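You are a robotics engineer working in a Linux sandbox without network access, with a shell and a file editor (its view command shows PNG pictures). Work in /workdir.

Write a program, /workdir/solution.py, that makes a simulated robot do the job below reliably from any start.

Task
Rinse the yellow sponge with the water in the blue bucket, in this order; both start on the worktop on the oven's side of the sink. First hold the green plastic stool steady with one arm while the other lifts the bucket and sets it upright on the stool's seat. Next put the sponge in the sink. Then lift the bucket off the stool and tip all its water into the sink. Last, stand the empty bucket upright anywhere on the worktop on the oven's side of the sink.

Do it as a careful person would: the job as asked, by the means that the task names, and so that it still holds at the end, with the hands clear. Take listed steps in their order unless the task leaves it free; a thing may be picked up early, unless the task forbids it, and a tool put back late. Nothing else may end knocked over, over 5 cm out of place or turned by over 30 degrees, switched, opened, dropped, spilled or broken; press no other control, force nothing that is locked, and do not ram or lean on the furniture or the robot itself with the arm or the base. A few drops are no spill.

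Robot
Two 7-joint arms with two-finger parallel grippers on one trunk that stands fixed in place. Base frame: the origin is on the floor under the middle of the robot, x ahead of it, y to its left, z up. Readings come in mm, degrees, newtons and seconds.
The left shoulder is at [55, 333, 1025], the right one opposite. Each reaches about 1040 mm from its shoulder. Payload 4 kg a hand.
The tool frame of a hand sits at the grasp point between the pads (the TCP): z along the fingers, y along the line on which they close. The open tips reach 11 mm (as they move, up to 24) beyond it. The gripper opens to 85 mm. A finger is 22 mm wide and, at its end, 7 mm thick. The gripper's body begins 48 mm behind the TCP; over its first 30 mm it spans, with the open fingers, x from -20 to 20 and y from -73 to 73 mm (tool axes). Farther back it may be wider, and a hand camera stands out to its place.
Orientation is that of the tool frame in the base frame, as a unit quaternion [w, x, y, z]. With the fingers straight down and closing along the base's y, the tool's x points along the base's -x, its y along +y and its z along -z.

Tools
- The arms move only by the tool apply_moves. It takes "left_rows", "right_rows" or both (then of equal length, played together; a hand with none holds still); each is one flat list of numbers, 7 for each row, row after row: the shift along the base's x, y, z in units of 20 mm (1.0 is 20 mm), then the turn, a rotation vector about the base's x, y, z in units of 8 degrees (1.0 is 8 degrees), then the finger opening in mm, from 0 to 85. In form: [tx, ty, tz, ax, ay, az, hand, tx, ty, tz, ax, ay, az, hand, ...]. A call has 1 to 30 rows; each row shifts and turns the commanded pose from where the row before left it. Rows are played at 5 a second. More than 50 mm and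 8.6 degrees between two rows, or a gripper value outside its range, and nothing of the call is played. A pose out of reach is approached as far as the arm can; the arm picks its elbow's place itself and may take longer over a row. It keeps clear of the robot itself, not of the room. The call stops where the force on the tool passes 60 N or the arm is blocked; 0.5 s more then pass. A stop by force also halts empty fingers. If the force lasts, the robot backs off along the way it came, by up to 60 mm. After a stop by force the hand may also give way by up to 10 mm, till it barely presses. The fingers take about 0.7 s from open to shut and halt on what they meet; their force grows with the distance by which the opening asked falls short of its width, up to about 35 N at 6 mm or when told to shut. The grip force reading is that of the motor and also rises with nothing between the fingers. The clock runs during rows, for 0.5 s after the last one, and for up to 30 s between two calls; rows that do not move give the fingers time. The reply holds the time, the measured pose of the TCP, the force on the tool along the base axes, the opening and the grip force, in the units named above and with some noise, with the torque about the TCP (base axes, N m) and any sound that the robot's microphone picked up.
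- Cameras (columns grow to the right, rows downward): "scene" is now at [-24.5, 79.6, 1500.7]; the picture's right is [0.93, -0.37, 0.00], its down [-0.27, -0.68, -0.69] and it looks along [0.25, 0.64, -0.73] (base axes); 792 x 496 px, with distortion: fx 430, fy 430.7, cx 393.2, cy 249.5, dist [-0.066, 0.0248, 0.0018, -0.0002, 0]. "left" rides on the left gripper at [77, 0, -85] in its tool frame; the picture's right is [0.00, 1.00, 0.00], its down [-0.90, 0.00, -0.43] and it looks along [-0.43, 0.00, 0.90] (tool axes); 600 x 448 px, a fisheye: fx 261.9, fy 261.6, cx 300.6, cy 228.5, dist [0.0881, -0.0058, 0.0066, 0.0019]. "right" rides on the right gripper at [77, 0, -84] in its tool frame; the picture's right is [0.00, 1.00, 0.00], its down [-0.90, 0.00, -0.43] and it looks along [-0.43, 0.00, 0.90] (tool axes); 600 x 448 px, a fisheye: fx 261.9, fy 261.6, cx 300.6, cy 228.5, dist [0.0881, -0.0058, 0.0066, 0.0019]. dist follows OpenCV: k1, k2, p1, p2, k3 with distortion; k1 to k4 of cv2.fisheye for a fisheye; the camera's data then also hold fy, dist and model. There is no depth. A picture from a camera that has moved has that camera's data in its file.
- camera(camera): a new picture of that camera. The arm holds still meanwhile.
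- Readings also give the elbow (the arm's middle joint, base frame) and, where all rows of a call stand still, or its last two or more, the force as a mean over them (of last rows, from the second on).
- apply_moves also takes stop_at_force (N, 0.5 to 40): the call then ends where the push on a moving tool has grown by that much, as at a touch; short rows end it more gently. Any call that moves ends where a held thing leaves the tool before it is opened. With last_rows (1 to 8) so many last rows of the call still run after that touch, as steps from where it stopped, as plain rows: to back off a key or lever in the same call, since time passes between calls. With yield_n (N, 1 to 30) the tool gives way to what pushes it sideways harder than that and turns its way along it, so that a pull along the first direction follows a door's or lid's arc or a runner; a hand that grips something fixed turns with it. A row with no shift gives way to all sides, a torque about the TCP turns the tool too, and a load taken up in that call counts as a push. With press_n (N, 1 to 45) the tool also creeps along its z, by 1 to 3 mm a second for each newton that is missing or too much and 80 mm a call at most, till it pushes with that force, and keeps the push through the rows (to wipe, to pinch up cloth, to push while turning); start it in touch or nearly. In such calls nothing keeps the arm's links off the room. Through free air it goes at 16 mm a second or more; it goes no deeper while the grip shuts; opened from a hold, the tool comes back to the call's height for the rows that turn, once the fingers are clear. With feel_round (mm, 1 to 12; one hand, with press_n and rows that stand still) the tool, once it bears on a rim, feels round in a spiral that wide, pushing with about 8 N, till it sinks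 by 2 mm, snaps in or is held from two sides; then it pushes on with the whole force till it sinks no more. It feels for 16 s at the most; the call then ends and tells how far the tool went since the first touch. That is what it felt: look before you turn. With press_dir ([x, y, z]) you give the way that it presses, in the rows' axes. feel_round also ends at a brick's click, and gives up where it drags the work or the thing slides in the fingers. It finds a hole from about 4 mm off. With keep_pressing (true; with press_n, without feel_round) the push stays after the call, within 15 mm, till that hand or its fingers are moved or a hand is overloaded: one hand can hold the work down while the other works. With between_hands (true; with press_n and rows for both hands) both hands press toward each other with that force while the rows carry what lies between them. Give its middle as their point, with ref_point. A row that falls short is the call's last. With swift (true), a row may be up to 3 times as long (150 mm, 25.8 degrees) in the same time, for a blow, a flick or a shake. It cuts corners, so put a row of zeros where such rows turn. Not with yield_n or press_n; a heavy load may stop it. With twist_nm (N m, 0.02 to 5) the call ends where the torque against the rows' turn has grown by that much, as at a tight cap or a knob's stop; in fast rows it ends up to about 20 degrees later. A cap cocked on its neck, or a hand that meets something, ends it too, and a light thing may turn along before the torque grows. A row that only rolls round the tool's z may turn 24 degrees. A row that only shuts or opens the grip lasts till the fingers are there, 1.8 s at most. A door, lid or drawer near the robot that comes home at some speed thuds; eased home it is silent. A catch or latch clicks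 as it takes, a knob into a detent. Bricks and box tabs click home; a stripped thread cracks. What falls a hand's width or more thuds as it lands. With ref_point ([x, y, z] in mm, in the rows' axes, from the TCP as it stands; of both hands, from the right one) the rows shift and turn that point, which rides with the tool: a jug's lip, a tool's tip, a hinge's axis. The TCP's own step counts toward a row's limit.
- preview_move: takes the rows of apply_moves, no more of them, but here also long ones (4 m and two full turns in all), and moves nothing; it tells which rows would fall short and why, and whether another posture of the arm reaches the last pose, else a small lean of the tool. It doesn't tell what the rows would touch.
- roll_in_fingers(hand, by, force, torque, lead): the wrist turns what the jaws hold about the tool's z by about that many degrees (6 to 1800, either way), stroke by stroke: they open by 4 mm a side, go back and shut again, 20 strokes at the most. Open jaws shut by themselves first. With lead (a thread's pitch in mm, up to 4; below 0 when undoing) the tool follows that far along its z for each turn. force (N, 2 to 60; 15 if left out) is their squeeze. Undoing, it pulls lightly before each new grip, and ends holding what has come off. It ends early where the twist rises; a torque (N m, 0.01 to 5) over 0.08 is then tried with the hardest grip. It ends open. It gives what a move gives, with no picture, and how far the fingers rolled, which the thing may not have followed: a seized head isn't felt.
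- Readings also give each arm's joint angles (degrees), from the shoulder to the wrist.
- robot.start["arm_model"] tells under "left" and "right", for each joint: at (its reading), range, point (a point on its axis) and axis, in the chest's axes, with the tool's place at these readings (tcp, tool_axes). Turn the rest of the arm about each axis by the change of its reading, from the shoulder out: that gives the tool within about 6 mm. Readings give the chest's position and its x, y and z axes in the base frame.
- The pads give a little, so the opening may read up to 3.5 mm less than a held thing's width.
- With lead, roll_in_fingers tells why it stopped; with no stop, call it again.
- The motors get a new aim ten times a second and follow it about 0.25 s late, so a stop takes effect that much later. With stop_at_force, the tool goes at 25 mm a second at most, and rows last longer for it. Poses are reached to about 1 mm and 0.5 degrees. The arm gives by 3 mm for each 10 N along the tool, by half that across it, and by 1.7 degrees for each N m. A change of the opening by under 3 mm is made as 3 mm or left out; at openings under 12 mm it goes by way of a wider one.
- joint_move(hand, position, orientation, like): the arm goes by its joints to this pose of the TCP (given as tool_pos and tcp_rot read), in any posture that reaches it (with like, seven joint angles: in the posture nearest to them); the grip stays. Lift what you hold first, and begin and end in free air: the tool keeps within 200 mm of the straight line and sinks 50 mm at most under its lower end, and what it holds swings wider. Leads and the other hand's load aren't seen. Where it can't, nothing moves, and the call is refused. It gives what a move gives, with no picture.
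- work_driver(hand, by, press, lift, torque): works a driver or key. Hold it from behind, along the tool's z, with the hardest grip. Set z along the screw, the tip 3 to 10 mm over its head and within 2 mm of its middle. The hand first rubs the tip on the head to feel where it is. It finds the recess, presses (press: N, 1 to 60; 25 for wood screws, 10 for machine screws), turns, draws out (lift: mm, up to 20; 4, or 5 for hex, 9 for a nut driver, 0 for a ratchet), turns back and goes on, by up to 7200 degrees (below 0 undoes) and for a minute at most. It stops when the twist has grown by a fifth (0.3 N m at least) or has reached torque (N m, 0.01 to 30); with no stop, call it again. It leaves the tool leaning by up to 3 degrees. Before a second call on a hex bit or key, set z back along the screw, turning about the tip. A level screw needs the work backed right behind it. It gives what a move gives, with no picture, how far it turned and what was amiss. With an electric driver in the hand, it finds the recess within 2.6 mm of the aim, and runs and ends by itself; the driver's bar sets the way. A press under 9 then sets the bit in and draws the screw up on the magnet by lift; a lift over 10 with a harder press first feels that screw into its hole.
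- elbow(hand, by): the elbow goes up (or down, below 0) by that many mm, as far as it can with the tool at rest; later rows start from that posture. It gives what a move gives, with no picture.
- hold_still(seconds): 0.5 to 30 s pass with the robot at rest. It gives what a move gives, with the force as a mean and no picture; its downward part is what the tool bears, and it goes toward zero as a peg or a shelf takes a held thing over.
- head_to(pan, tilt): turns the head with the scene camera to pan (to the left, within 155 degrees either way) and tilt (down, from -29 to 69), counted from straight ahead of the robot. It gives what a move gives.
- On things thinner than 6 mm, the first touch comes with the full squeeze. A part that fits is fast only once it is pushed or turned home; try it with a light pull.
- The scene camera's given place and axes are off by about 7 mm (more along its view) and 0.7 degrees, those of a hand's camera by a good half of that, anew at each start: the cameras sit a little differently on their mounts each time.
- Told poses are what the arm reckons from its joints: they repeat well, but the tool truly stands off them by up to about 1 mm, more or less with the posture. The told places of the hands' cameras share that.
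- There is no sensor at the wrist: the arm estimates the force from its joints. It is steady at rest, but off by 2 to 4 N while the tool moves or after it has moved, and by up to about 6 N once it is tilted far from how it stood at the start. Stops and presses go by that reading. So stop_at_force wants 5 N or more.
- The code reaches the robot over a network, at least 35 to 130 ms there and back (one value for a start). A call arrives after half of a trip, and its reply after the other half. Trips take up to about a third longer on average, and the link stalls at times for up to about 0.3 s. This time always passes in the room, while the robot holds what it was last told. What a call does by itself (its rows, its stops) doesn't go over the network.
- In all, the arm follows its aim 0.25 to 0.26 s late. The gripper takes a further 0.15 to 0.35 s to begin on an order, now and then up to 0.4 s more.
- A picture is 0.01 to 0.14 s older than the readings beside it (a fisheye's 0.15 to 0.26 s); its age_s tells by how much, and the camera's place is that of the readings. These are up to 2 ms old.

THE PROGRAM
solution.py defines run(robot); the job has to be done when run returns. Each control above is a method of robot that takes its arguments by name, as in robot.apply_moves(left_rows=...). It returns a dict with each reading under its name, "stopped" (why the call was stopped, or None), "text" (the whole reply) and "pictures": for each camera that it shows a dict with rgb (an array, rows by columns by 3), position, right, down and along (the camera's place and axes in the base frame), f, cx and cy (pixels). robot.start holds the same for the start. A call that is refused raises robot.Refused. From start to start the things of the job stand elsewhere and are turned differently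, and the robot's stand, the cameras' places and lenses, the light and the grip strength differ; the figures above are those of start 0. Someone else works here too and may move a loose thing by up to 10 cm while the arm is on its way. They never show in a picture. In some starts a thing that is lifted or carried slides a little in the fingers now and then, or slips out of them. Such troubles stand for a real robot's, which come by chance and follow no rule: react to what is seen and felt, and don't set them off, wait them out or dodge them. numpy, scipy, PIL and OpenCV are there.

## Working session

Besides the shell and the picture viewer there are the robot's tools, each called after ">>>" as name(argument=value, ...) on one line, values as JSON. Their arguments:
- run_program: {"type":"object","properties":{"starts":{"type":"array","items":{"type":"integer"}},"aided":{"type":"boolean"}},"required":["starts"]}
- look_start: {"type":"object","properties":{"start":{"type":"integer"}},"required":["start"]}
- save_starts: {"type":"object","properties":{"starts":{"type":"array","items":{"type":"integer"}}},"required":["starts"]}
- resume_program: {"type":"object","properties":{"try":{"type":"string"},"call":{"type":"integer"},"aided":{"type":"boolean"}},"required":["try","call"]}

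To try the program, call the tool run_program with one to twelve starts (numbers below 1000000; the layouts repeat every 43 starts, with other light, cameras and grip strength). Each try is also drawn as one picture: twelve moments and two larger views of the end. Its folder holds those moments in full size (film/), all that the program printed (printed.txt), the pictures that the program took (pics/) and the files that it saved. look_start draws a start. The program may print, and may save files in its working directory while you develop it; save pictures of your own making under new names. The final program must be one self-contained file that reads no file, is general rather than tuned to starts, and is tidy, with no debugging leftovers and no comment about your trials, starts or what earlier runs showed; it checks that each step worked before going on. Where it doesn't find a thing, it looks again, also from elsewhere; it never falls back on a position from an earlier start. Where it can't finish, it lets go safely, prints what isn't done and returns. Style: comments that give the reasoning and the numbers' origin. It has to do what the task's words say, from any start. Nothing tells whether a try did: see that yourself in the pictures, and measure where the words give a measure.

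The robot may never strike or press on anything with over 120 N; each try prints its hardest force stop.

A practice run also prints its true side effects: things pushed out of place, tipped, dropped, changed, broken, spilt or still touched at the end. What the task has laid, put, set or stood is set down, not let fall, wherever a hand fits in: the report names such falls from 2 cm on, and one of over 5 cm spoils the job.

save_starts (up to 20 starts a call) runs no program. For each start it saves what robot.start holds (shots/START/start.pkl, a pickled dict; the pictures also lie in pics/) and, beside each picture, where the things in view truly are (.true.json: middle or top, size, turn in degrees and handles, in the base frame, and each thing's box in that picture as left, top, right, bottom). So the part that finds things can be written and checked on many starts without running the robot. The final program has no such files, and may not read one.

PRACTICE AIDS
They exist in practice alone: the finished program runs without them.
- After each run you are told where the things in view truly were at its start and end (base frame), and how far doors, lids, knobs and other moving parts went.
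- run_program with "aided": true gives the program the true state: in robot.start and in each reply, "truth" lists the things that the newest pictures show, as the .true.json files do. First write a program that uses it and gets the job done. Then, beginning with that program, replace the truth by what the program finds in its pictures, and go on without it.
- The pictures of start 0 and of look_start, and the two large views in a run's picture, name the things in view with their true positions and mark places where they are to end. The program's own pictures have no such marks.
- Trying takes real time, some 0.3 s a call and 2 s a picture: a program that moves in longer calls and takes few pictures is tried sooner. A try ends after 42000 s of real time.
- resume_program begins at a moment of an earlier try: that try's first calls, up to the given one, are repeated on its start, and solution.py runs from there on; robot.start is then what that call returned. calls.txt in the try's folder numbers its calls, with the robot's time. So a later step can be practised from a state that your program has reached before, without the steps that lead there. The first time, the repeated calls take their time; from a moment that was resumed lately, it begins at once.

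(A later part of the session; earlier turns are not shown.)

```bash
cd /workdir && cat src/0*.py src/10_arms.py src/20_room.py 2>/dev/null
```

```text
from collections import namedtuple
from dataclasses import dataclass, replace
from itertools import islice

import numpy as np
import cv2
from scipy import ndimage
from scipy.optimize import least_squares, minimize
from scipy.spatial.transform import Rotation

# ----------------------------------------------------------------------------
# Small geometry helpers. Lengths are in mm and angles in radians; all of them
# work on stacks of vectors or matrices.
# ----------------------------------------------------------------------------
DEG = np.pi / 180
UP = np.array([0.0, 0.0, 1.0])


def turn(axis, angle):
    """Rotation matrices about the x (0), y (1) or z (2) axis."""
    i, j = (axis + 1) % 3, (axis + 2) % 3
    R = np.zeros(np.shape(angle) + (3, 3))
    R[..., axis, axis] = 1
    R[..., i, i] = R[..., j, j] = np.cos(angle)
    R[..., j, i] = np.sin(angle)
    R[..., i, j] = -R[..., j, i]
    return R


def rot_y(angle):
    return turn(1, angle)


def rot_z(angle):
    return turn(2, angle)


def inverse(R):
    return np.swapaxes(R, -1, -2)


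def apply(R, v):
    return (R @ np.asarray(v, float)[..., None])[..., 0]


def length(v):
    return np.sqrt(np.einsum("...i,...i", v, v))


def unit(v):
    v = np.asarray(v, float)
    return v / np.maximum(length(v), 1e-9)[..., None]


def wrap(angle, period=2 * np.pi):
    return (angle + period / 2) % period - period / 2


def vec(x, y, z):
    return np.stack(np.broadcast_arrays(x, y, z), -1).astype(float)


def ring(radius, z, count):
    a = np.arange(count) * 2 * np.pi / count
    return vec(radius * np.cos(a), radius * np.sin(a), z)


def lattice(*axes):
    return np.stack(np.meshgrid(*axes), -1).reshape(-1, len(axes))


def axes_from(z, x):
    """The frame with this z axis whose x axis lies nearest to the given one."""
    z = unit(z)
    x = unit(x - z * np.sum(x * z, -1, keepdims=True))
    return np.stack([x, np.cross(z, x), z], -1)


# ----------------------------------------------------------------------------
# The arms. Link lengths, offsets and ranges are those of
# robot.start["arm_model"], turned back to the zero posture.
# ----------------------------------------------------------------------------
UPPER_ARM, FOREARM, HAND = 420.8, 314.4, 309.5
Q_LOW = np.array([-175, -126, -175, 2, -175, -117, -175]) * DEG
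Q_HIGH = np.array([175, 126, 175, 145, 175, 117, 175]) * DEG
HALF_TURN = np.diag([-1.0, -1.0, 1.0])

# Spheres that cover the links, as seen in the cameras: (distance along the
# link, radius) for the arm and (x, y, z, radius) in the tool frame for the hand.
UPPER_SPHERES = np.array([[90, 60], [150, 52], [210, 48], [270, 52], [335, 60], [421, 70]], float)
FORE_SPHERES = np.array([[75, 58], [130, 48], [180, 42], [225, 42], [265, 48], [314, 55]], float)
HAND_SPHERES = np.array([
    [0, 0, -262, 48], [0, 0, -220, 41], [0, 0, -180, 41], [0, 0, -140, 44], [0, 0, -100, 42],
    [55, 26, -158, 26], [55, -26, -158, 26], [78, 0, -95, 25], [48, 0, -105, 22], [-45, 0, -100, 22],
], float)
HAND_PART, FINGER_PART = slice(12, 22), slice(22, 30)       # in the list of Arm.spheres


def finger_spheres(opening):
    """Pads, links and knuckles; the tips advance by 13 mm as the jaws shut."""
    half, ahead = opening / 2, 13 * (1 - (opening / 85) ** 2)
    one = np.array([[0, half + 5, ahead + 1, 11], [0, half + 7, ahead - 18, 13],
                    [0, 0.85 * half + 19, ahead - 42, 20], [0, 0.45 * half + 33, -70, 24]])
    return np.concatenate([one, one * [1, -1, 1, 1]])


class Arm:
    """Kinematics of one arm; the two are mirror images of each other."""

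    def __init__(self, name):
        self.name = name
        self.side = s = 1 if name == "left" else -1
        self.shoulder = np.array([60.0, 330.0 * s, 1024.8])
        self.signs = np.array([-s, 1, s, 1, s, 1, s])

    def links(self, q):
        """Upper-arm, forearm and tool axes, then elbow, wrist and TCP."""
        a = q * self.signs
        upper = rot_z(a[..., 0]) @ rot_y(a[..., 1])
        twisted = upper @ rot_z(a[..., 2])
        fore = twisted @ rot_y(a[..., 3])
        tool = fore @ rot_z(a[..., 4]) @ rot_y(a[..., 5]) @ rot_z(a[..., 6] + np.pi)
        elbow = self.shoulder + 11.8 * self.side * upper[..., 1] + UPPER_ARM * upper[..., 2]
        wrist = elbow - 12.8 * self.side * twisted[..., 1] + FOREARM * fore[..., 2]
        return upper, fore, tool, elbow, wrist, wrist + HAND * tool[..., 2]

    def pose(self, q):
        links = self.links(q)
        return links[5], links[2]

    def _wrist_angles(self, fore, R, flip):
        M = inverse(fore) @ R @ HALF_TURN
        return (np.arctan2(flip * M[..., 1, 2], flip * M[..., 0, 2]),
                flip * np.arccos(np.clip(M[..., 2, 2], -1, 1)),
                np.arctan2(flip * M[..., 2, 1], -flip * M[..., 2, 0]))

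    def with_tool_axes(self, q, R):
        """The same shoulder and elbow, with the wrist bent to give the tool these axes."""
        out = q.copy()
        angles = self._wrist_angles(self.links(q)[1], R, np.where(q[..., 5] < 0, -1, 1))
        out[..., 4:] = np.stack(angles, -1) * self.signs[4:]
        return out

    def solve(self, p, R, swivel, shoulder_flip, wrist_flip):
        """Joints for a tool pose; out of reach, the arm stretches towards it.

        swivel turns the elbow about the shoulder-wrist line (0 is elbow up).
        The 12 mm link offsets are worked in by iteration.
        """
        wrist, offset = p - HAND * R[..., 2], 0.0
        for _ in range(4):
            span = wrist - self.shoulder - offset
            dist = length(span)
            n = span / dist[..., None]
            top = unit(UP - n * n[..., 2:])
            out = top * np.cos(swivel)[..., None] + np.cross(n, top) * np.sin(swivel)[..., None]
            c = np.clip((UPPER_ARM ** 2 + dist ** 2 - FOREARM ** 2) / (2 * UPPER_ARM * dist), -1, 1)
            u = n * c[..., None] + out * np.sqrt(1 - c * c)[..., None]
            a1 = np.arctan2(shoulder_flip * u[..., 1], shoulder_flip * u[..., 0])
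            a2 = shoulder_flip * np.arccos(np.clip(u[..., 2], -1, 1))
            upper = rot_z(a1) @ rot_y(a2)
            f = apply(inverse(upper), unit(span - UPPER_ARM * u))
            a3, a4 = np.arctan2(f[..., 1], f[..., 0]), np.arccos(np.clip(f[..., 2], -1, 1))
            twisted = upper @ rot_z(a3)
            offset = self.side * (11.8 * upper[..., 1] - 12.8 * twisted[..., 1])
        q = np.stack([a1, a2, a3, a4, *self._wrist_angles(twisted @ rot_y(a4), R, wrist_flip)], -1)
        return q * self.signs

    def swivel(self, q):
        upper, fore = self.links(q)[:2]
        n = unit(UPPER_ARM * upper[..., 2] + FOREARM * fore[..., 2])
        top = unit(UP - n * n[..., 2:])
        return np.arctan2(np.sum(upper[..., 2] * np.cross(n, top), -1), np.sum(upper[..., 2] * top, -1))

    def like(self, q, p, R):
        """Joints for this tool pose in the same kind of posture as q."""
        return self.solve(p, R, self.swivel(q), np.where(q[..., 1] < 0, -1, 1), np.where(q[..., 5] < 0, -1, 1))

    def spheres(self, q, opening):
        """Centres and radii: 6 on the upper arm, 6 on the forearm, 10 on the hand, 8 on the fingers."""
        upper, fore, tool, elbow, _, tcp = self.links(q)
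        hand = np.concatenate([HAND_SPHERES, finger_spheres(opening)])
        centres = np.concatenate([
            self.shoulder + 6 * self.side * upper[..., None, :, 1] + UPPER_SPHERES[:, :1] * upper[..., None, :, 2],
            elbow[..., None, :] + FORE_SPHERES[:, :1] * fore[..., None, :, 2]
            - 12.8 * self.side * fore[..., None, :, 1],
            tcp[..., None, :] + hand[:, :3] @ inverse(tool)], -2)
        return centres, np.concatenate([UPPER_SPHERES[:, 1], FORE_SPHERES[:, 1], hand[:, 3]])


def joint_room(q):
    return np.minimum(q - Q_LOW, Q_HIGH - q).min(-1)


ARMS = {name: Arm(name) for name in ("left", "right")}


def other_arm(arm):
    return ARMS["left" if arm.name == "right" else "right"]


# ----------------------------------------------------------------------------
# Shapes of the things, measured in rectified camera pictures. Where they stand
# is found anew in every run.
# ----------------------------------------------------------------------------
WORKTOP_Z, SINK_FLOOR_Z, SEAT_Z = 910.0, 740.0, 450.0
SINK_HALF = np.array([222.0, 176.0])            # the bowl's opening
BUCKET_HEIGHT, RIM_RADIUS, BASE_RADIUS = 265.0, 141.0, 100.0
SEAT_HALF = 143.0
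SPONGE_SIZES = [(95, 65, 32), (95, 32, 65), (65, 32, 95)]       # lying flat, on its side, on end


def leg_half_width(z):
    """Half the stool's width over its splayed legs, at height z."""
    return 178 - 0.092 * z


def with_radius(points, radius):
    return np.c_[points, np.full(len(points), float(radius))]


# The bucket as spheres, from the middle of its base. The top ring takes in the bail.
BUCKET_TOP = np.concatenate([with_radius(ring(127, 245, 24), 25), with_radius(ring(72, 195, 10), 60)])
BUCKET_SPHERES = np.concatenate([BUCKET_TOP, [[0, 0, 130, 118]], with_radius(ring(62, 55, 9), 48),
                                 with_radius(ring(88, 12, 16), 15)])


class Place:
    """A position and a heading on the floor plan."""

    def __init__(self, x, y, yaw=0.0):
        self.origin, self.yaw = np.array([x, y, 0.0]), float(yaw)
        self.axes = rot_z(self.yaw)

    def to_base(self, points):
        return np.asarray(points, float) @ self.axes.T + self.origin

    def to_local(self, points):
        return (points - self.origin) @ self.axes

    def gap(self, other):
        return float(length(self.origin - other.origin))


def boxes(*rows):
    """Rows of (low corner, high corner, rounding radius)."""
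    return np.array([[*low, *high, radius] for low, high, radius in rows], float)


ROBOT_BOXES = boxes(
    ((-80, -457, 690), (160, 457, 740), 0),         # mounting plate
    ((0, 0, 0), (0, 0, 640), 90),                   # column
    ((-200, -200, 0), (200, 200, 140), 0),          # its foot
    ((-55, 0, 740), (-55, 0, 1420), 28),            # mast
    ((-45, 0, 1520), (-45, 0, 1540), 100))          # head, at any pan

# The kitchen's frame: origin under the middle of the sink, x to the right along
# the worktop, y towards the wall.
COUNTER_BOXES = boxes(
    ((-963, -299, 0), (-222, 400, 913), 0), ((222, -299, 0), (1240, 400, 913), 0),      # round the sink
    ((-222, -299, 0), (222, -176, 913), 0), ((-222, 176, 0), (222, 400, 913), 0),
    ((-222, -176, 0), (222, 176, 740), 0), ((-963, -317, 875), (1240, -280, 913), 0),   # its floor, front edge
    ((-800, -332, 330), (-560, -280, 835), 0), ((-60, -332, 540), (60, -280, 740), 0),  # handles
    ((650, -332, 650), (1240, -280, 850), 0))
KITCHEN_BOXES = boxes(
    ((-2500, 298, 0), (2500, 900, 2500), 0), ((1240, -2500, 0), (2000, 900, 2500), 0),  # walls
    ((-2500, -2500, -100), (2500, 900, 0), 0), ((850, -900, 0), (1240, -300, 450), 0),  # floor, bin
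    ((-2500, -2500, 0), (2500, -1560, 2500), 0),    # table, chairs and rack across the room
    ((-2000, -520, 0), (-1010, 400, 1310), 0),      # oven with its handles
    ((270, 80, 1350), (1300, 400, 1650), 0), ((340, 130, 1190), (430, 400, 1350), 0),   # shelf, bracket
    ((440, -260, 910), (1240, 400, 980), 0), ((440, 30, 910), (1240, 400, 1180), 0),    # things right of the sink
    ((-10, 225, 910), (65, 245, 1050), 22))         # tap body and lever
_arc = np.linspace(0, np.pi, 13)
TAP_SPHERES = with_radius(np.concatenate([
    vec(0, 235, np.arange(1060, 1160, 25)), vec(0, 140 + 95 * np.cos(_arc), 1160 + 95 * np.sin(_arc)),
    [[0, 45, 1142]]]), 18)
STOOL_BOXES = boxes(((-128, -128, 350), (128, 128, 432), 18), ((-145, -145, 200), (145, 145, 330), 15),
                    ((-165, -165, 0), (165, 165, 190), 15))
ANY_STOOL = boxes(((-2000, -2000, 0), (2000, 2000, SEAT_Z), 0))
ANY_BUCKET = boxes(((-800, -370, WORKTOP_Z), (-230, 290, WORKTOP_Z + BUCKET_HEIGHT), 0))
ORIGIN = Place(0, 0)


class Solid:
    """An obstacle: rounded boxes and spheres in the frame of a Place."""

    def __init__(self, place, box_rows=(), spheres=None):
        self.place, self.boxes, self.spheres = place, np.float32(box_rows), spheres

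    def distance(self, points):
        p = self.place.to_local(points).reshape(-1, 3).astype(np.float32)
        best = np.full(len(p), 1e4, np.float32)
        x, y, z = np.ascontiguousarray(p.T)
        for x0, y0, z0, x1, y1, z1, radius in self.boxes:
            d2 = (x - x.clip(x0, x1)) ** 2 + (y - y.clip(y0, y1)) ** 2 + (z - z.clip(z0, z1)) ** 2
            np.minimum(best, np.sqrt(d2) - radius, out=best)
        if self.spheres is not None:
            c, r = np.float32(self.spheres[:, :3]), np.float32(self.spheres[:, 3:])
            d2 = (c * c).sum(1)[:, None] - 2 * c @ p.T + (p * p).sum(1)
            np.minimum(best, (np.sqrt(np.abs(d2)) - r).min(0), out=best)
        return best.reshape(points.shape[:-1])


def arm_base(arm):
    x, y, z = arm.shoulder
    return Solid(ORIGIN, boxes(((x, y, 740), (x, y, z - 40), 50), ((x, y, z), (x, y, z), 66)))


def arm_solid(arm, q, opening):
    if q is None:
        return arm_base(arm)
    centres, radii = arm.spheres(q, opening)
    return Solid(ORIGIN, arm_base(arm).boxes, np.c_[centres, radii])


def standing_bucket(place, z):
    rows = [with_radius(ring(126, z + 240, 30), 28), with_radius(ring(70, z + 205, 10), 62),
            with_radius(ring(60, z + 150, 12), 68), with_radius(ring(55, z + 55, 10), 55)]
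    return Solid(place, spheres=np.concatenate(rows))


@dataclass
class Scene:
    """What is known of the room, and how the arms stand. A thing not yet found is None."""
    q: dict
    opening: dict
    kitchen: Place = None
    stool: Place = None
    sponge: Place = None        # its heading runs along its length
    bucket: Place = None        # its heading points at the resting bail
    stool_z: float = 0.0
    sponge_z: float = WORKTOP_Z
    bucket_z: float = WORKTOP_Z
    sponge_size: tuple = SPONGE_SIZES[0]
    bare_from: float = -610.0       # the kitchen's x up to which the bowl and the scale may stand
    reserved: np.ndarray = None     # spheres round space that is to be kept free

    def height(self, name):
        """Of what the thing stands on."""
        return getattr(self, name + "_z")

    def put(self, name, place, z):
        setattr(self, name, place)
        setattr(self, name + "_z", z)

    def with_arm(self, arm, q, opening=85):
        """A copy in which the arm stands otherwise, or with q None is out of the way."""
        return replace(self, q={**self.q, arm.name: q}, opening={**self.opening, arm.name: opening})

    def without_arms(self):
        return replace(self, q=dict.fromkeys(ARMS))

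    def robot_spheres(self):
        """Both arms with their stands and the plate, to blank them out of pictures."""
        rows = [with_radius(vec(*lattice((-30, 40, 110), np.arange(-410, 411, 41)).T, 715), 58)]
        for name, arm in ARMS.items():
            rows.append(np.column_stack(arm.spheres(self.q[name], self.opening[name])))
            rows.append(with_radius(arm.shoulder - np.arange(0, 280, 40)[:, None] * UP, 60))
        return np.concatenate(rows)

    def solids(self, arm):
        """Everything that this arm could hit, by name."""
        other = other_arm(arm)
        bowl_and_scale = boxes(((-963, -10, 910), (self.bare_from, 400, 1025), 0),
                               ((-963, -303, 910), (self.bare_from - 15, 400, 930), 0))
        solids = {"robot": Solid(ORIGIN, ROBOT_BOXES), "counter": Solid(self.kitchen, COUNTER_BOXES),
                  "kitchen": Solid(self.kitchen, np.r_[KITCHEN_BOXES, bowl_and_scale], TAP_SPHERES),
                  "arm": arm_solid(other, self.q[other.name], self.opening[other.name])}
        # Till a thing is found, all the space where it might stand counts as taken.
        solids["stool"] = Solid(self.stool, STOOL_BOXES) if self.stool else Solid(ORIGIN, ANY_STOOL)
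        solids["bucket"] = (standing_bucket(self.bucket, self.bucket_z) if self.bucket
                            else Solid(self.kitchen, ANY_BUCKET))
        if self.reserved is not None:
            solids["reserved"] = Solid(ORIGIN, spheres=self.reserved)
        return solids


class Mover:
    """One arm, with what it holds, among obstacles: tells how much room a posture has.

    load: spheres in the tool frame. without: solids left out. near: solids that the fingers
    may touch, each with the mm by which the rest of the hand may come closer than to others.
    level: the direction in the tool frame that has to keep pointing up.
    """
    MM_PER_RADIAN = 5 / DEG             # a joint 6 degrees from its end counts like 30 mm of room
    LEVEL_SLACK = 15 * DEG              # which leaves the load 8 degrees of sway at 35 mm of room

    def __init__(self, scene, arm, opening, load=None, without=(), near=None, level=None):
        self.arm, self.opening, self.load, self.near, self.level = arm, opening, load, near or {}, level
        self.solids = {name: solid for name, solid in scene.solids(arm).items() if name not in without}
        self.base = arm_base(arm)

    def room(self, q):
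        flat = q.reshape(-1, 7)
        parts = [self._room(flat[i:i + 400]) for i in range(0, len(flat), 400)]
        return np.concatenate(parts or [[]]).reshape(q.shape[:-1])

    def spheres(self, q):
        centres, radii = self.arm.spheres(q, self.opening)
        if self.load is None:
            return centres, radii
        # Heights are known much better than places, so a load may pass 15 mm lower.
        p, R = self.arm.pose(q)
        load = p[..., None, :] + self.load[:, :3] @ inverse(R) + 15 * UP
        return np.concatenate([centres, load], -2), np.r_[radii, self.load[:, 3]]

    def swept(self, path):
        """Spheres round the space that the arm and its load take at these postures."""
        centres, radii = self.spheres(np.array(path))
        return np.c_[centres.reshape(-1, 3), np.tile(radii, len(path))]

    def _room(self, q):
        centres, radii = self.spheres(q)
        room = joint_room(q) * self.MM_PER_RADIAN
        if self.level is not None:
            sway = np.arccos(np.clip(self.arm.pose(q)[1][:, 2] @ self.level, -1, 1))
            room = np.minimum(room, (self.LEVEL_SLACK - sway) * self.MM_PER_RADIAN)
        for name, solid in self.solids.items():
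            gaps = solid.distance(centres) - radii
            if name in self.near:
                gaps[:, HAND_PART] += self.near[name]
                gaps[:, FINGER_PART] = np.inf
            room = np.minimum(room, gaps.min(1))
        room = np.minimum(room, (self.base.distance(centres[:, 6:]) - radii[6:]).min(1))
        # The hand against its own upper arm, and the load against the forearm too.
        for own, first in ((slice(0, 5), HAND_PART.start + 1), (slice(5, 11), FINGER_PART.stop)):
            if first < len(radii):
                gaps = length(centres[:, own, None] - centres[:, None, first:]) - radii[own, None] - radii[first:]
                room = np.minimum(room, gaps.min((1, 2)))
        return room

    def levelled(self, q):
        """The postures with the wrist bent so that the load hangs as it should."""
        if self.level is None:
            return q
        R = self.arm.pose(q)[1]
        up = apply(R, self.level)
        back = unit(np.cross(up, UP)) * np.arccos(np.clip(up[..., 2:], -1, 1))
        return self.arm.with_tool_axes(q, Rotation.from_rotvec(back).as_matrix() @ R)
```

```bash
cd /workdir && cat src/30_search.py src/50_body.py
```

```text
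# ----------------------------------------------------------------------------
# Searching: strokes (short runs of tool poses) and routes (ways between them).
# ----------------------------------------------------------------------------
PLENTY = 40.0       # mm of room that covers the errors of sight (15) and of the spheres (10) well
RANDOM = np.random.default_rng(0)
LEVERS = np.array([800, 800, 500, 550, 300, 350, 200.0])    # mm that the hand sweeps for a radian of each joint

Stroke = namedtuple("Stroke", "score room q p R")


def between(x, low, high):
    return low + (high - low) * x


def either(x):
    return np.where(x < 0.5, -1.0, 1.0)


def sweep(a, b):
    """About how far the arm moves between two postures, in mm."""
    return length((a - b) * LEVERS)


def find_strokes(shape, dims, movers, wrist_flip=None, samples=1500, rounds=3, plenty=PLENTY):
    """The best unlike strokes of a family, best first, by a shrinking random search.

    shape maps rows of dims numbers in 0..1 to (positions, axes, cost), with a pose for each
    mover. Four more numbers choose the posture. The score is the room, up to plenty, less the cost.
    """
    arm = movers[0].arm

    def evaluate(x, floor):
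        p, R, cost = shape(x[:, :dims])
        swivel = between(x[:, -4:-3], -2.2, 2.2) + between(x[:, -3:-2], -0.3, 0.3) * np.linspace(0, 1, len(movers))
        flip = either(x[:, -1:]) if wrist_flip is None else wrist_flip
        q = arm.solve(p, R, swivel, either(x[:, -2:-1]), flip)
        # Reach to spare leaves room for corrections; a jump between poses betrays a singularity.
        spare = UPPER_ARM + FOREARM - length(p - HAND * R[..., 2] - arm.shoulder).max(1)
        jump = np.abs(np.diff(q, axis=1)).max((1, 2), initial=0)
        room = np.minimum(joint_room(q).min(1), 50 * DEG - jump) * Mover.MM_PER_RADIAN
        room = np.minimum(np.minimum(room, 3 * spare), plenty)
        cost = cost + 2 * np.abs(swivel[:, 0]) + 3 * np.abs(swivel[:, -1] - swivel[:, 0])
        alive = np.argsort(cost - room)[:len(x) // 3]
        for k, mover in enumerate(movers):
            alive = alive[(room - cost)[alive] > floor]
            room[alive] = np.minimum(room[alive], mover.room(q[alive, k]))
        return [a[alive] for a in (x, room - cost, room, q, p, R)]

    pool = evaluate(RANDOM.random((samples, dims + 4)), -150)
    for k in range(rounds + 1):
        best = unlike(pool[3][:, 0], pool[1], 12)
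        pool = [a[best] for a in pool]
        if k == rounds or not best or pool[1][0] < -120 * 0.6 ** k:
            break
        parents = pool[0][RANDOM.integers(len(best), size=samples // 4)]
        x = np.clip(parents + RANDOM.normal(size=parents.shape) * max(0.05 * 0.6 ** k, 0.004), 0, 1)
        pool = [np.concatenate(pair) for pair in zip(pool, evaluate(x, pool[1][-1] - 1))]
    return [Stroke(*row) for row in zip(*pool[1:]) if row[1] > 0]


def unlike(postures, scores, count):
    """Indices of the best postures that lie well apart."""
    left, chosen = np.argsort(-scores), []
    while len(left) and len(chosen) < count:
        chosen.append(left[0])
        left = left[sweep(postures[left], postures[left[0]]) > 300]
    return chosen


class Router:
    """Ways in joint space between two postures: two random trees, then short cuts."""
    STEP, GRAIN = 260.0, 22.0       # mm of sweep: a tree's edge, and the spacing of the checks

    def __init__(self, mover, start, goal, need):
        self.mover, self.ends, self.need = mover, np.array([start, goal]), need
        self.end_room = mover.room(self.ends)

    def passes(self, q):
        """Close to a cramped end, less room will do."""
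        eased = self.end_room - 3 + 0.04 * np.maximum(sweep(q[..., None, :], self.ends) - 60, 0)
        return self.mover.room(q) >= np.minimum(self.need, eased.min(-1))

    def clear(self, a, b):
        steps = int(np.max(sweep(a, b)) / self.GRAIN) + 2
        return self.passes(np.linspace(a, b, steps)[1:]).all(0)

    def find(self, rounds):
        if self.clear(*self.ends):
            return list(self.ends)
        trees = [(end[None], np.array([-1])) for end in self.ends]
        for k in range(2 * rounds):
            (nodes, parents), others = trees[k % 2], trees[1 - k % 2][0]
            aims = np.concatenate([others[-4:], self._samples(nodes, 20)])
            nearest = sweep(aims[:, None], nodes).argmin(1)
            a = nodes[nearest]
            part = np.minimum(1, self.STEP * RANDOM.uniform(0.3, 1, len(a)) / np.maximum(sweep(a, aims), 1))
            b = self.mover.levelled(a + (aims - a) * part[:, None])
            good = np.flatnonzero((sweep(a, b) < 1.5 * self.STEP) & self.passes(b))
            if len(good):
                good = good[self.clear(a[good], b[good])]
            if not len(good):
                continue
            trees[k % 2] = np.concatenate([nodes, b[good]]), np.r_[parents, nearest[good]]
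            gaps = sweep(b[good, None], others)
            mine, theirs = np.unravel_index(gaps.argmin(), gaps.shape)
            bridge = self._bridge(b[good[mine]], others[theirs])
            if bridge is not None:
                path = self._branch(trees[k % 2], len(nodes) + mine)[::-1] + bridge
                path += self._branch(trees[1 - k % 2], theirs)
                return self._shortened(path[::-1] if k % 2 else path)
        return None

    def _samples(self, nodes, count):
        """A third each: anywhere, about the straight way, and about the tree."""
        n = count // 3
        anywhere = RANDOM.uniform(Q_LOW, Q_HIGH, (n, 7))
        along = between(RANDOM.random((n, 1)), *self.ends) + RANDOM.normal(0, 0.6, (n, 7))
        about = nodes[RANDOM.integers(len(nodes), size=n)] + RANDOM.normal(0, 0.3, (n, 7))
        return np.concatenate([anywhere, along, about])

    def _bridge(self, a, b):
        """The postures between a and b on a straight, levelled way, or None if it is blocked."""
        way = np.linspace(a, b, int(sweep(a, b) / self.STEP) + 2)
        if len(way) > 2:
            way[1:-1] = self.mover.levelled(way[1:-1])
        if sweep(way[1:], way[:-1]).max() < 2 * self.STEP and self.passes(way).all() \
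                and self.clear(way[:-1], way[1:]).all():
            return list(way[1:-1])
        return None

    @staticmethod
    def _branch(tree, index):
        path = []
        while index >= 0:
            path.append(tree[0][index])
            index = tree[1][index]
        return path

    def _shortened(self, path):
        for _ in range(40):
            i, j = np.sort(RANDOM.choice(len(path), 2, replace=False))
            bridge = self._bridge(path[i], path[j]) if j > i + 1 else None
            if bridge is not None:
                path = path[:i + 1] + bridge + path[j:]
        kept = [0]
        while kept[-1] < len(path) - 1:
            i = kept[-1]
            kept.append(next(j for j in range(len(path) - 1, i, -1) if j == i + 1 or self.clear(path[i], path[j])))
        return [path[i] for i in kept]


def find_route(mover, start, goal, needs=(35, 20), known=None, rounds=60):
    """Postures from start to goal with as much of the needed room as can be had, or None.

    known: a route found earlier from close by.
    """
    if known is not None:
        path = np.array([start, *known[1:]])
        if Router(mover, start, goal, 18).clear(path[:-1], path[1:]).all():
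            return list(path)
    for need in needs:
        path = Router(mover, start, goal, need).find(rounds)
        if path:
            return path
    return None


# ----------------------------------------------------------------------------
# Moving the robot.
# ----------------------------------------------------------------------------
class Hitch(Exception):
    """A step did not work."""


class Body:
    """The robot's controls in terms of poses and postures; keeps the scene's arms up to date."""

    def __init__(self, robot):
        self.robot, self.readings = robot, {}
        self.scene = Scene({}, {name: 85 for name in ARMS})
        self._note(robot.start)

    def _note(self, reply):
        self.readings.update(reply)
        for name in ARMS:
            self.scene.q[name] = np.array(self.readings[name + "_joint angles"]) * DEG
        return reply

    def call(self, control, **arguments):
        return self._note(getattr(self.robot, control)(**arguments))

    def pose(self, arm):
        w, x, y, z = self.readings[arm.name + "_tcp_rot"]
        return np.array(self.readings[arm.name + "_tool_pos"]), Rotation.from_quat([x, y, z, w]).as_matrix()

    def width(self, arm):
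        return self.readings[arm.name + "_width"]

    def weight(self, arm, seconds=0.6):
        """What the hand bears, in N; below zero if it presses down."""
        return -self.call("hold_still", seconds=seconds)[arm.name + "_ft_force"][2]

    def rows(self, arm, rows, **options):
        flat = [float(value) for row in rows for value in (*row, self.scene.opening[arm.name])]
        return self.call("apply_moves", **{arm.name + "_rows": flat}, **options)

    def grip(self, arm, opening):
        """Open or shut the jaws; gives the width at which they come to rest."""
        if opening != self.scene.opening[arm.name]:
            self.scene.opening[arm.name] = opening
            self.rows(arm, np.zeros((3, 6)))
        return self.width(arm)

    # --- Straight moves ---
    def glide(self, arm, positions, axes, pace=1.0, guard=None):
        """Straight lines through tool poses, at pace times 75 mm or 15 degrees a second.

        Tells whether the way was free; a push that grows by guard newtons ends it.
        """
        p, R = self.pose(arm)
        rows, options = [], {"stop_at_force": guard} if guard else {}
        for next_p, next_R in zip(positions, axes):
            step = np.r_[(next_p - p) / 20, Rotation.from_matrix(next_R @ R.T).as_rotvec() / (8 * DEG)]
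            count = int(max(length(step[:3]) / 0.75, length(step[3:]) / 0.375) / pace) + 1
            rows += [step / count] * count
            p, R = next_p, next_R
        return not any(self.rows(arm, rows[k:k + 30], **options)["stopped"] for k in range(0, len(rows), 30))

    def is_at(self, arm, p, R):
        """Within what the arm gives under the bucket or in a firm touch."""
        now_p, now_R = self.pose(arm)
        return length(now_p - p) < 15 and Rotation.from_matrix(now_R @ R.T).magnitude() < 6 * DEG

    def reach(self, arm, stroke, stage, shift=0.0, **options):
        """Glide to a stage of a stroke; tells whether the way was free.

        The robot picks the elbow's place itself and may run into a joint's end. Then the arm
        goes the rest of the way by its joints, in the planned posture.
        """
        p, R = stroke.p[stage] + shift, stroke.R[stage]
        for _ in range(2):
            if not self.glide(arm, [p], [R], **options):
                return False
            if self.is_at(arm, p, R):
                return True
        q = arm.like(stroke.q[stage], p, R)
        if sweep(q, self.scene.q[arm.name]) < 900:
            self._joint_move(arm, q)
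        if not self.is_at(arm, p, R):
            raise Hitch(f"the {arm.name} arm fell short")
        return True

    # --- Moves by the joints ---
    def follow(self, arm, path):
        """Go through postures by the joints; tells whether the arm kept to them."""
        return all(self._joint_move(arm, q) for start, goal in zip(path, path[1:])
                   for q in self._legs(arm, start, goal))

    def _legs(self, arm, start, goal):
        """Cut a way where joint_move would leave it: that allows 200 mm of bulge and 50 of sag."""
        way = arm.pose(np.linspace(start, goal, 15))[0]
        bulge = length(way - np.linspace(way[0], way[-1], 15)).max()
        if bulge < 140 and way[:, 2].min() > min(way[0, 2], way[-1, 2]) - 30:
            return [goal]
        middle = (start + goal) / 2
        return self._legs(arm, start, middle) + self._legs(arm, middle, goal)

    def _joint_move(self, arm, q):
        if sweep(self.scene.q[arm.name], q) < 5:
            return True
        p, R = arm.pose(q)
        try:
            free = not self.call("joint_move", hand=arm.name, position=p.tolist(), like=(q / DEG).tolist(),
                                 orientation=np.roll(Rotation.from_matrix(R).as_quat(), 1).tolist())["stopped"]
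        except self.robot.Refused:      # its own planner found no way, so the tool is led along this one
            free = self.glide(arm, *arm.pose(np.linspace(self.scene.q[arm.name], q, 8)[1:]))
        if not free:
            raise Hitch(f"the {arm.name} arm was stopped on its way")
        elbows = arm.links(np.array([self.scene.q[arm.name], q]))[3]
        return length(elbows[0] - elbows[1]) < 30 and sweep(self.scene.q[arm.name], q) < 400

    def travel(self, mover, goal, known=None):
        """Find a route to the posture and take it, anew if the arm strays; tells whether it arrived."""
        for _ in range(3):
            path = find_route(mover, self.scene.q[mover.arm.name], goal, (35, 25, 16, 8), known)
            if path is None:
                return False
            if self.follow(mover.arm, path):
                return True
            known = None
        return False

    def travel_empty(self, arm, goal):
        return self.travel(Mover(self.scene, arm, self.scene.opening[arm.name]), goal)

    def make_way(self, arm, reserved=None):
        """Take an empty arm well clear of everything, and of the reserved spheres."""
        scene = replace(self.scene, reserved=reserved)
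        if Mover(scene, arm, scene.opening[arm.name]).room(scene.q[arm.name]) < PLENTY + 5:
            any(self.travel_empty(arm, q) for q in resting_postures(scene, arm))

    def face(self, point):
        """Turn the head to a point; its camera sits about 1500 mm up, on the mast."""
        x, y, z = point - np.array([-50, 0, 1500])
        pan, tilt = np.arctan2(y, x) / DEG, np.arctan2(-z, np.hypot(x, y)) / DEG
        self.call("head_to", pan=float(np.clip(pan, -150, 150)), tilt=float(np.clip(tilt, -25, 68)))
```

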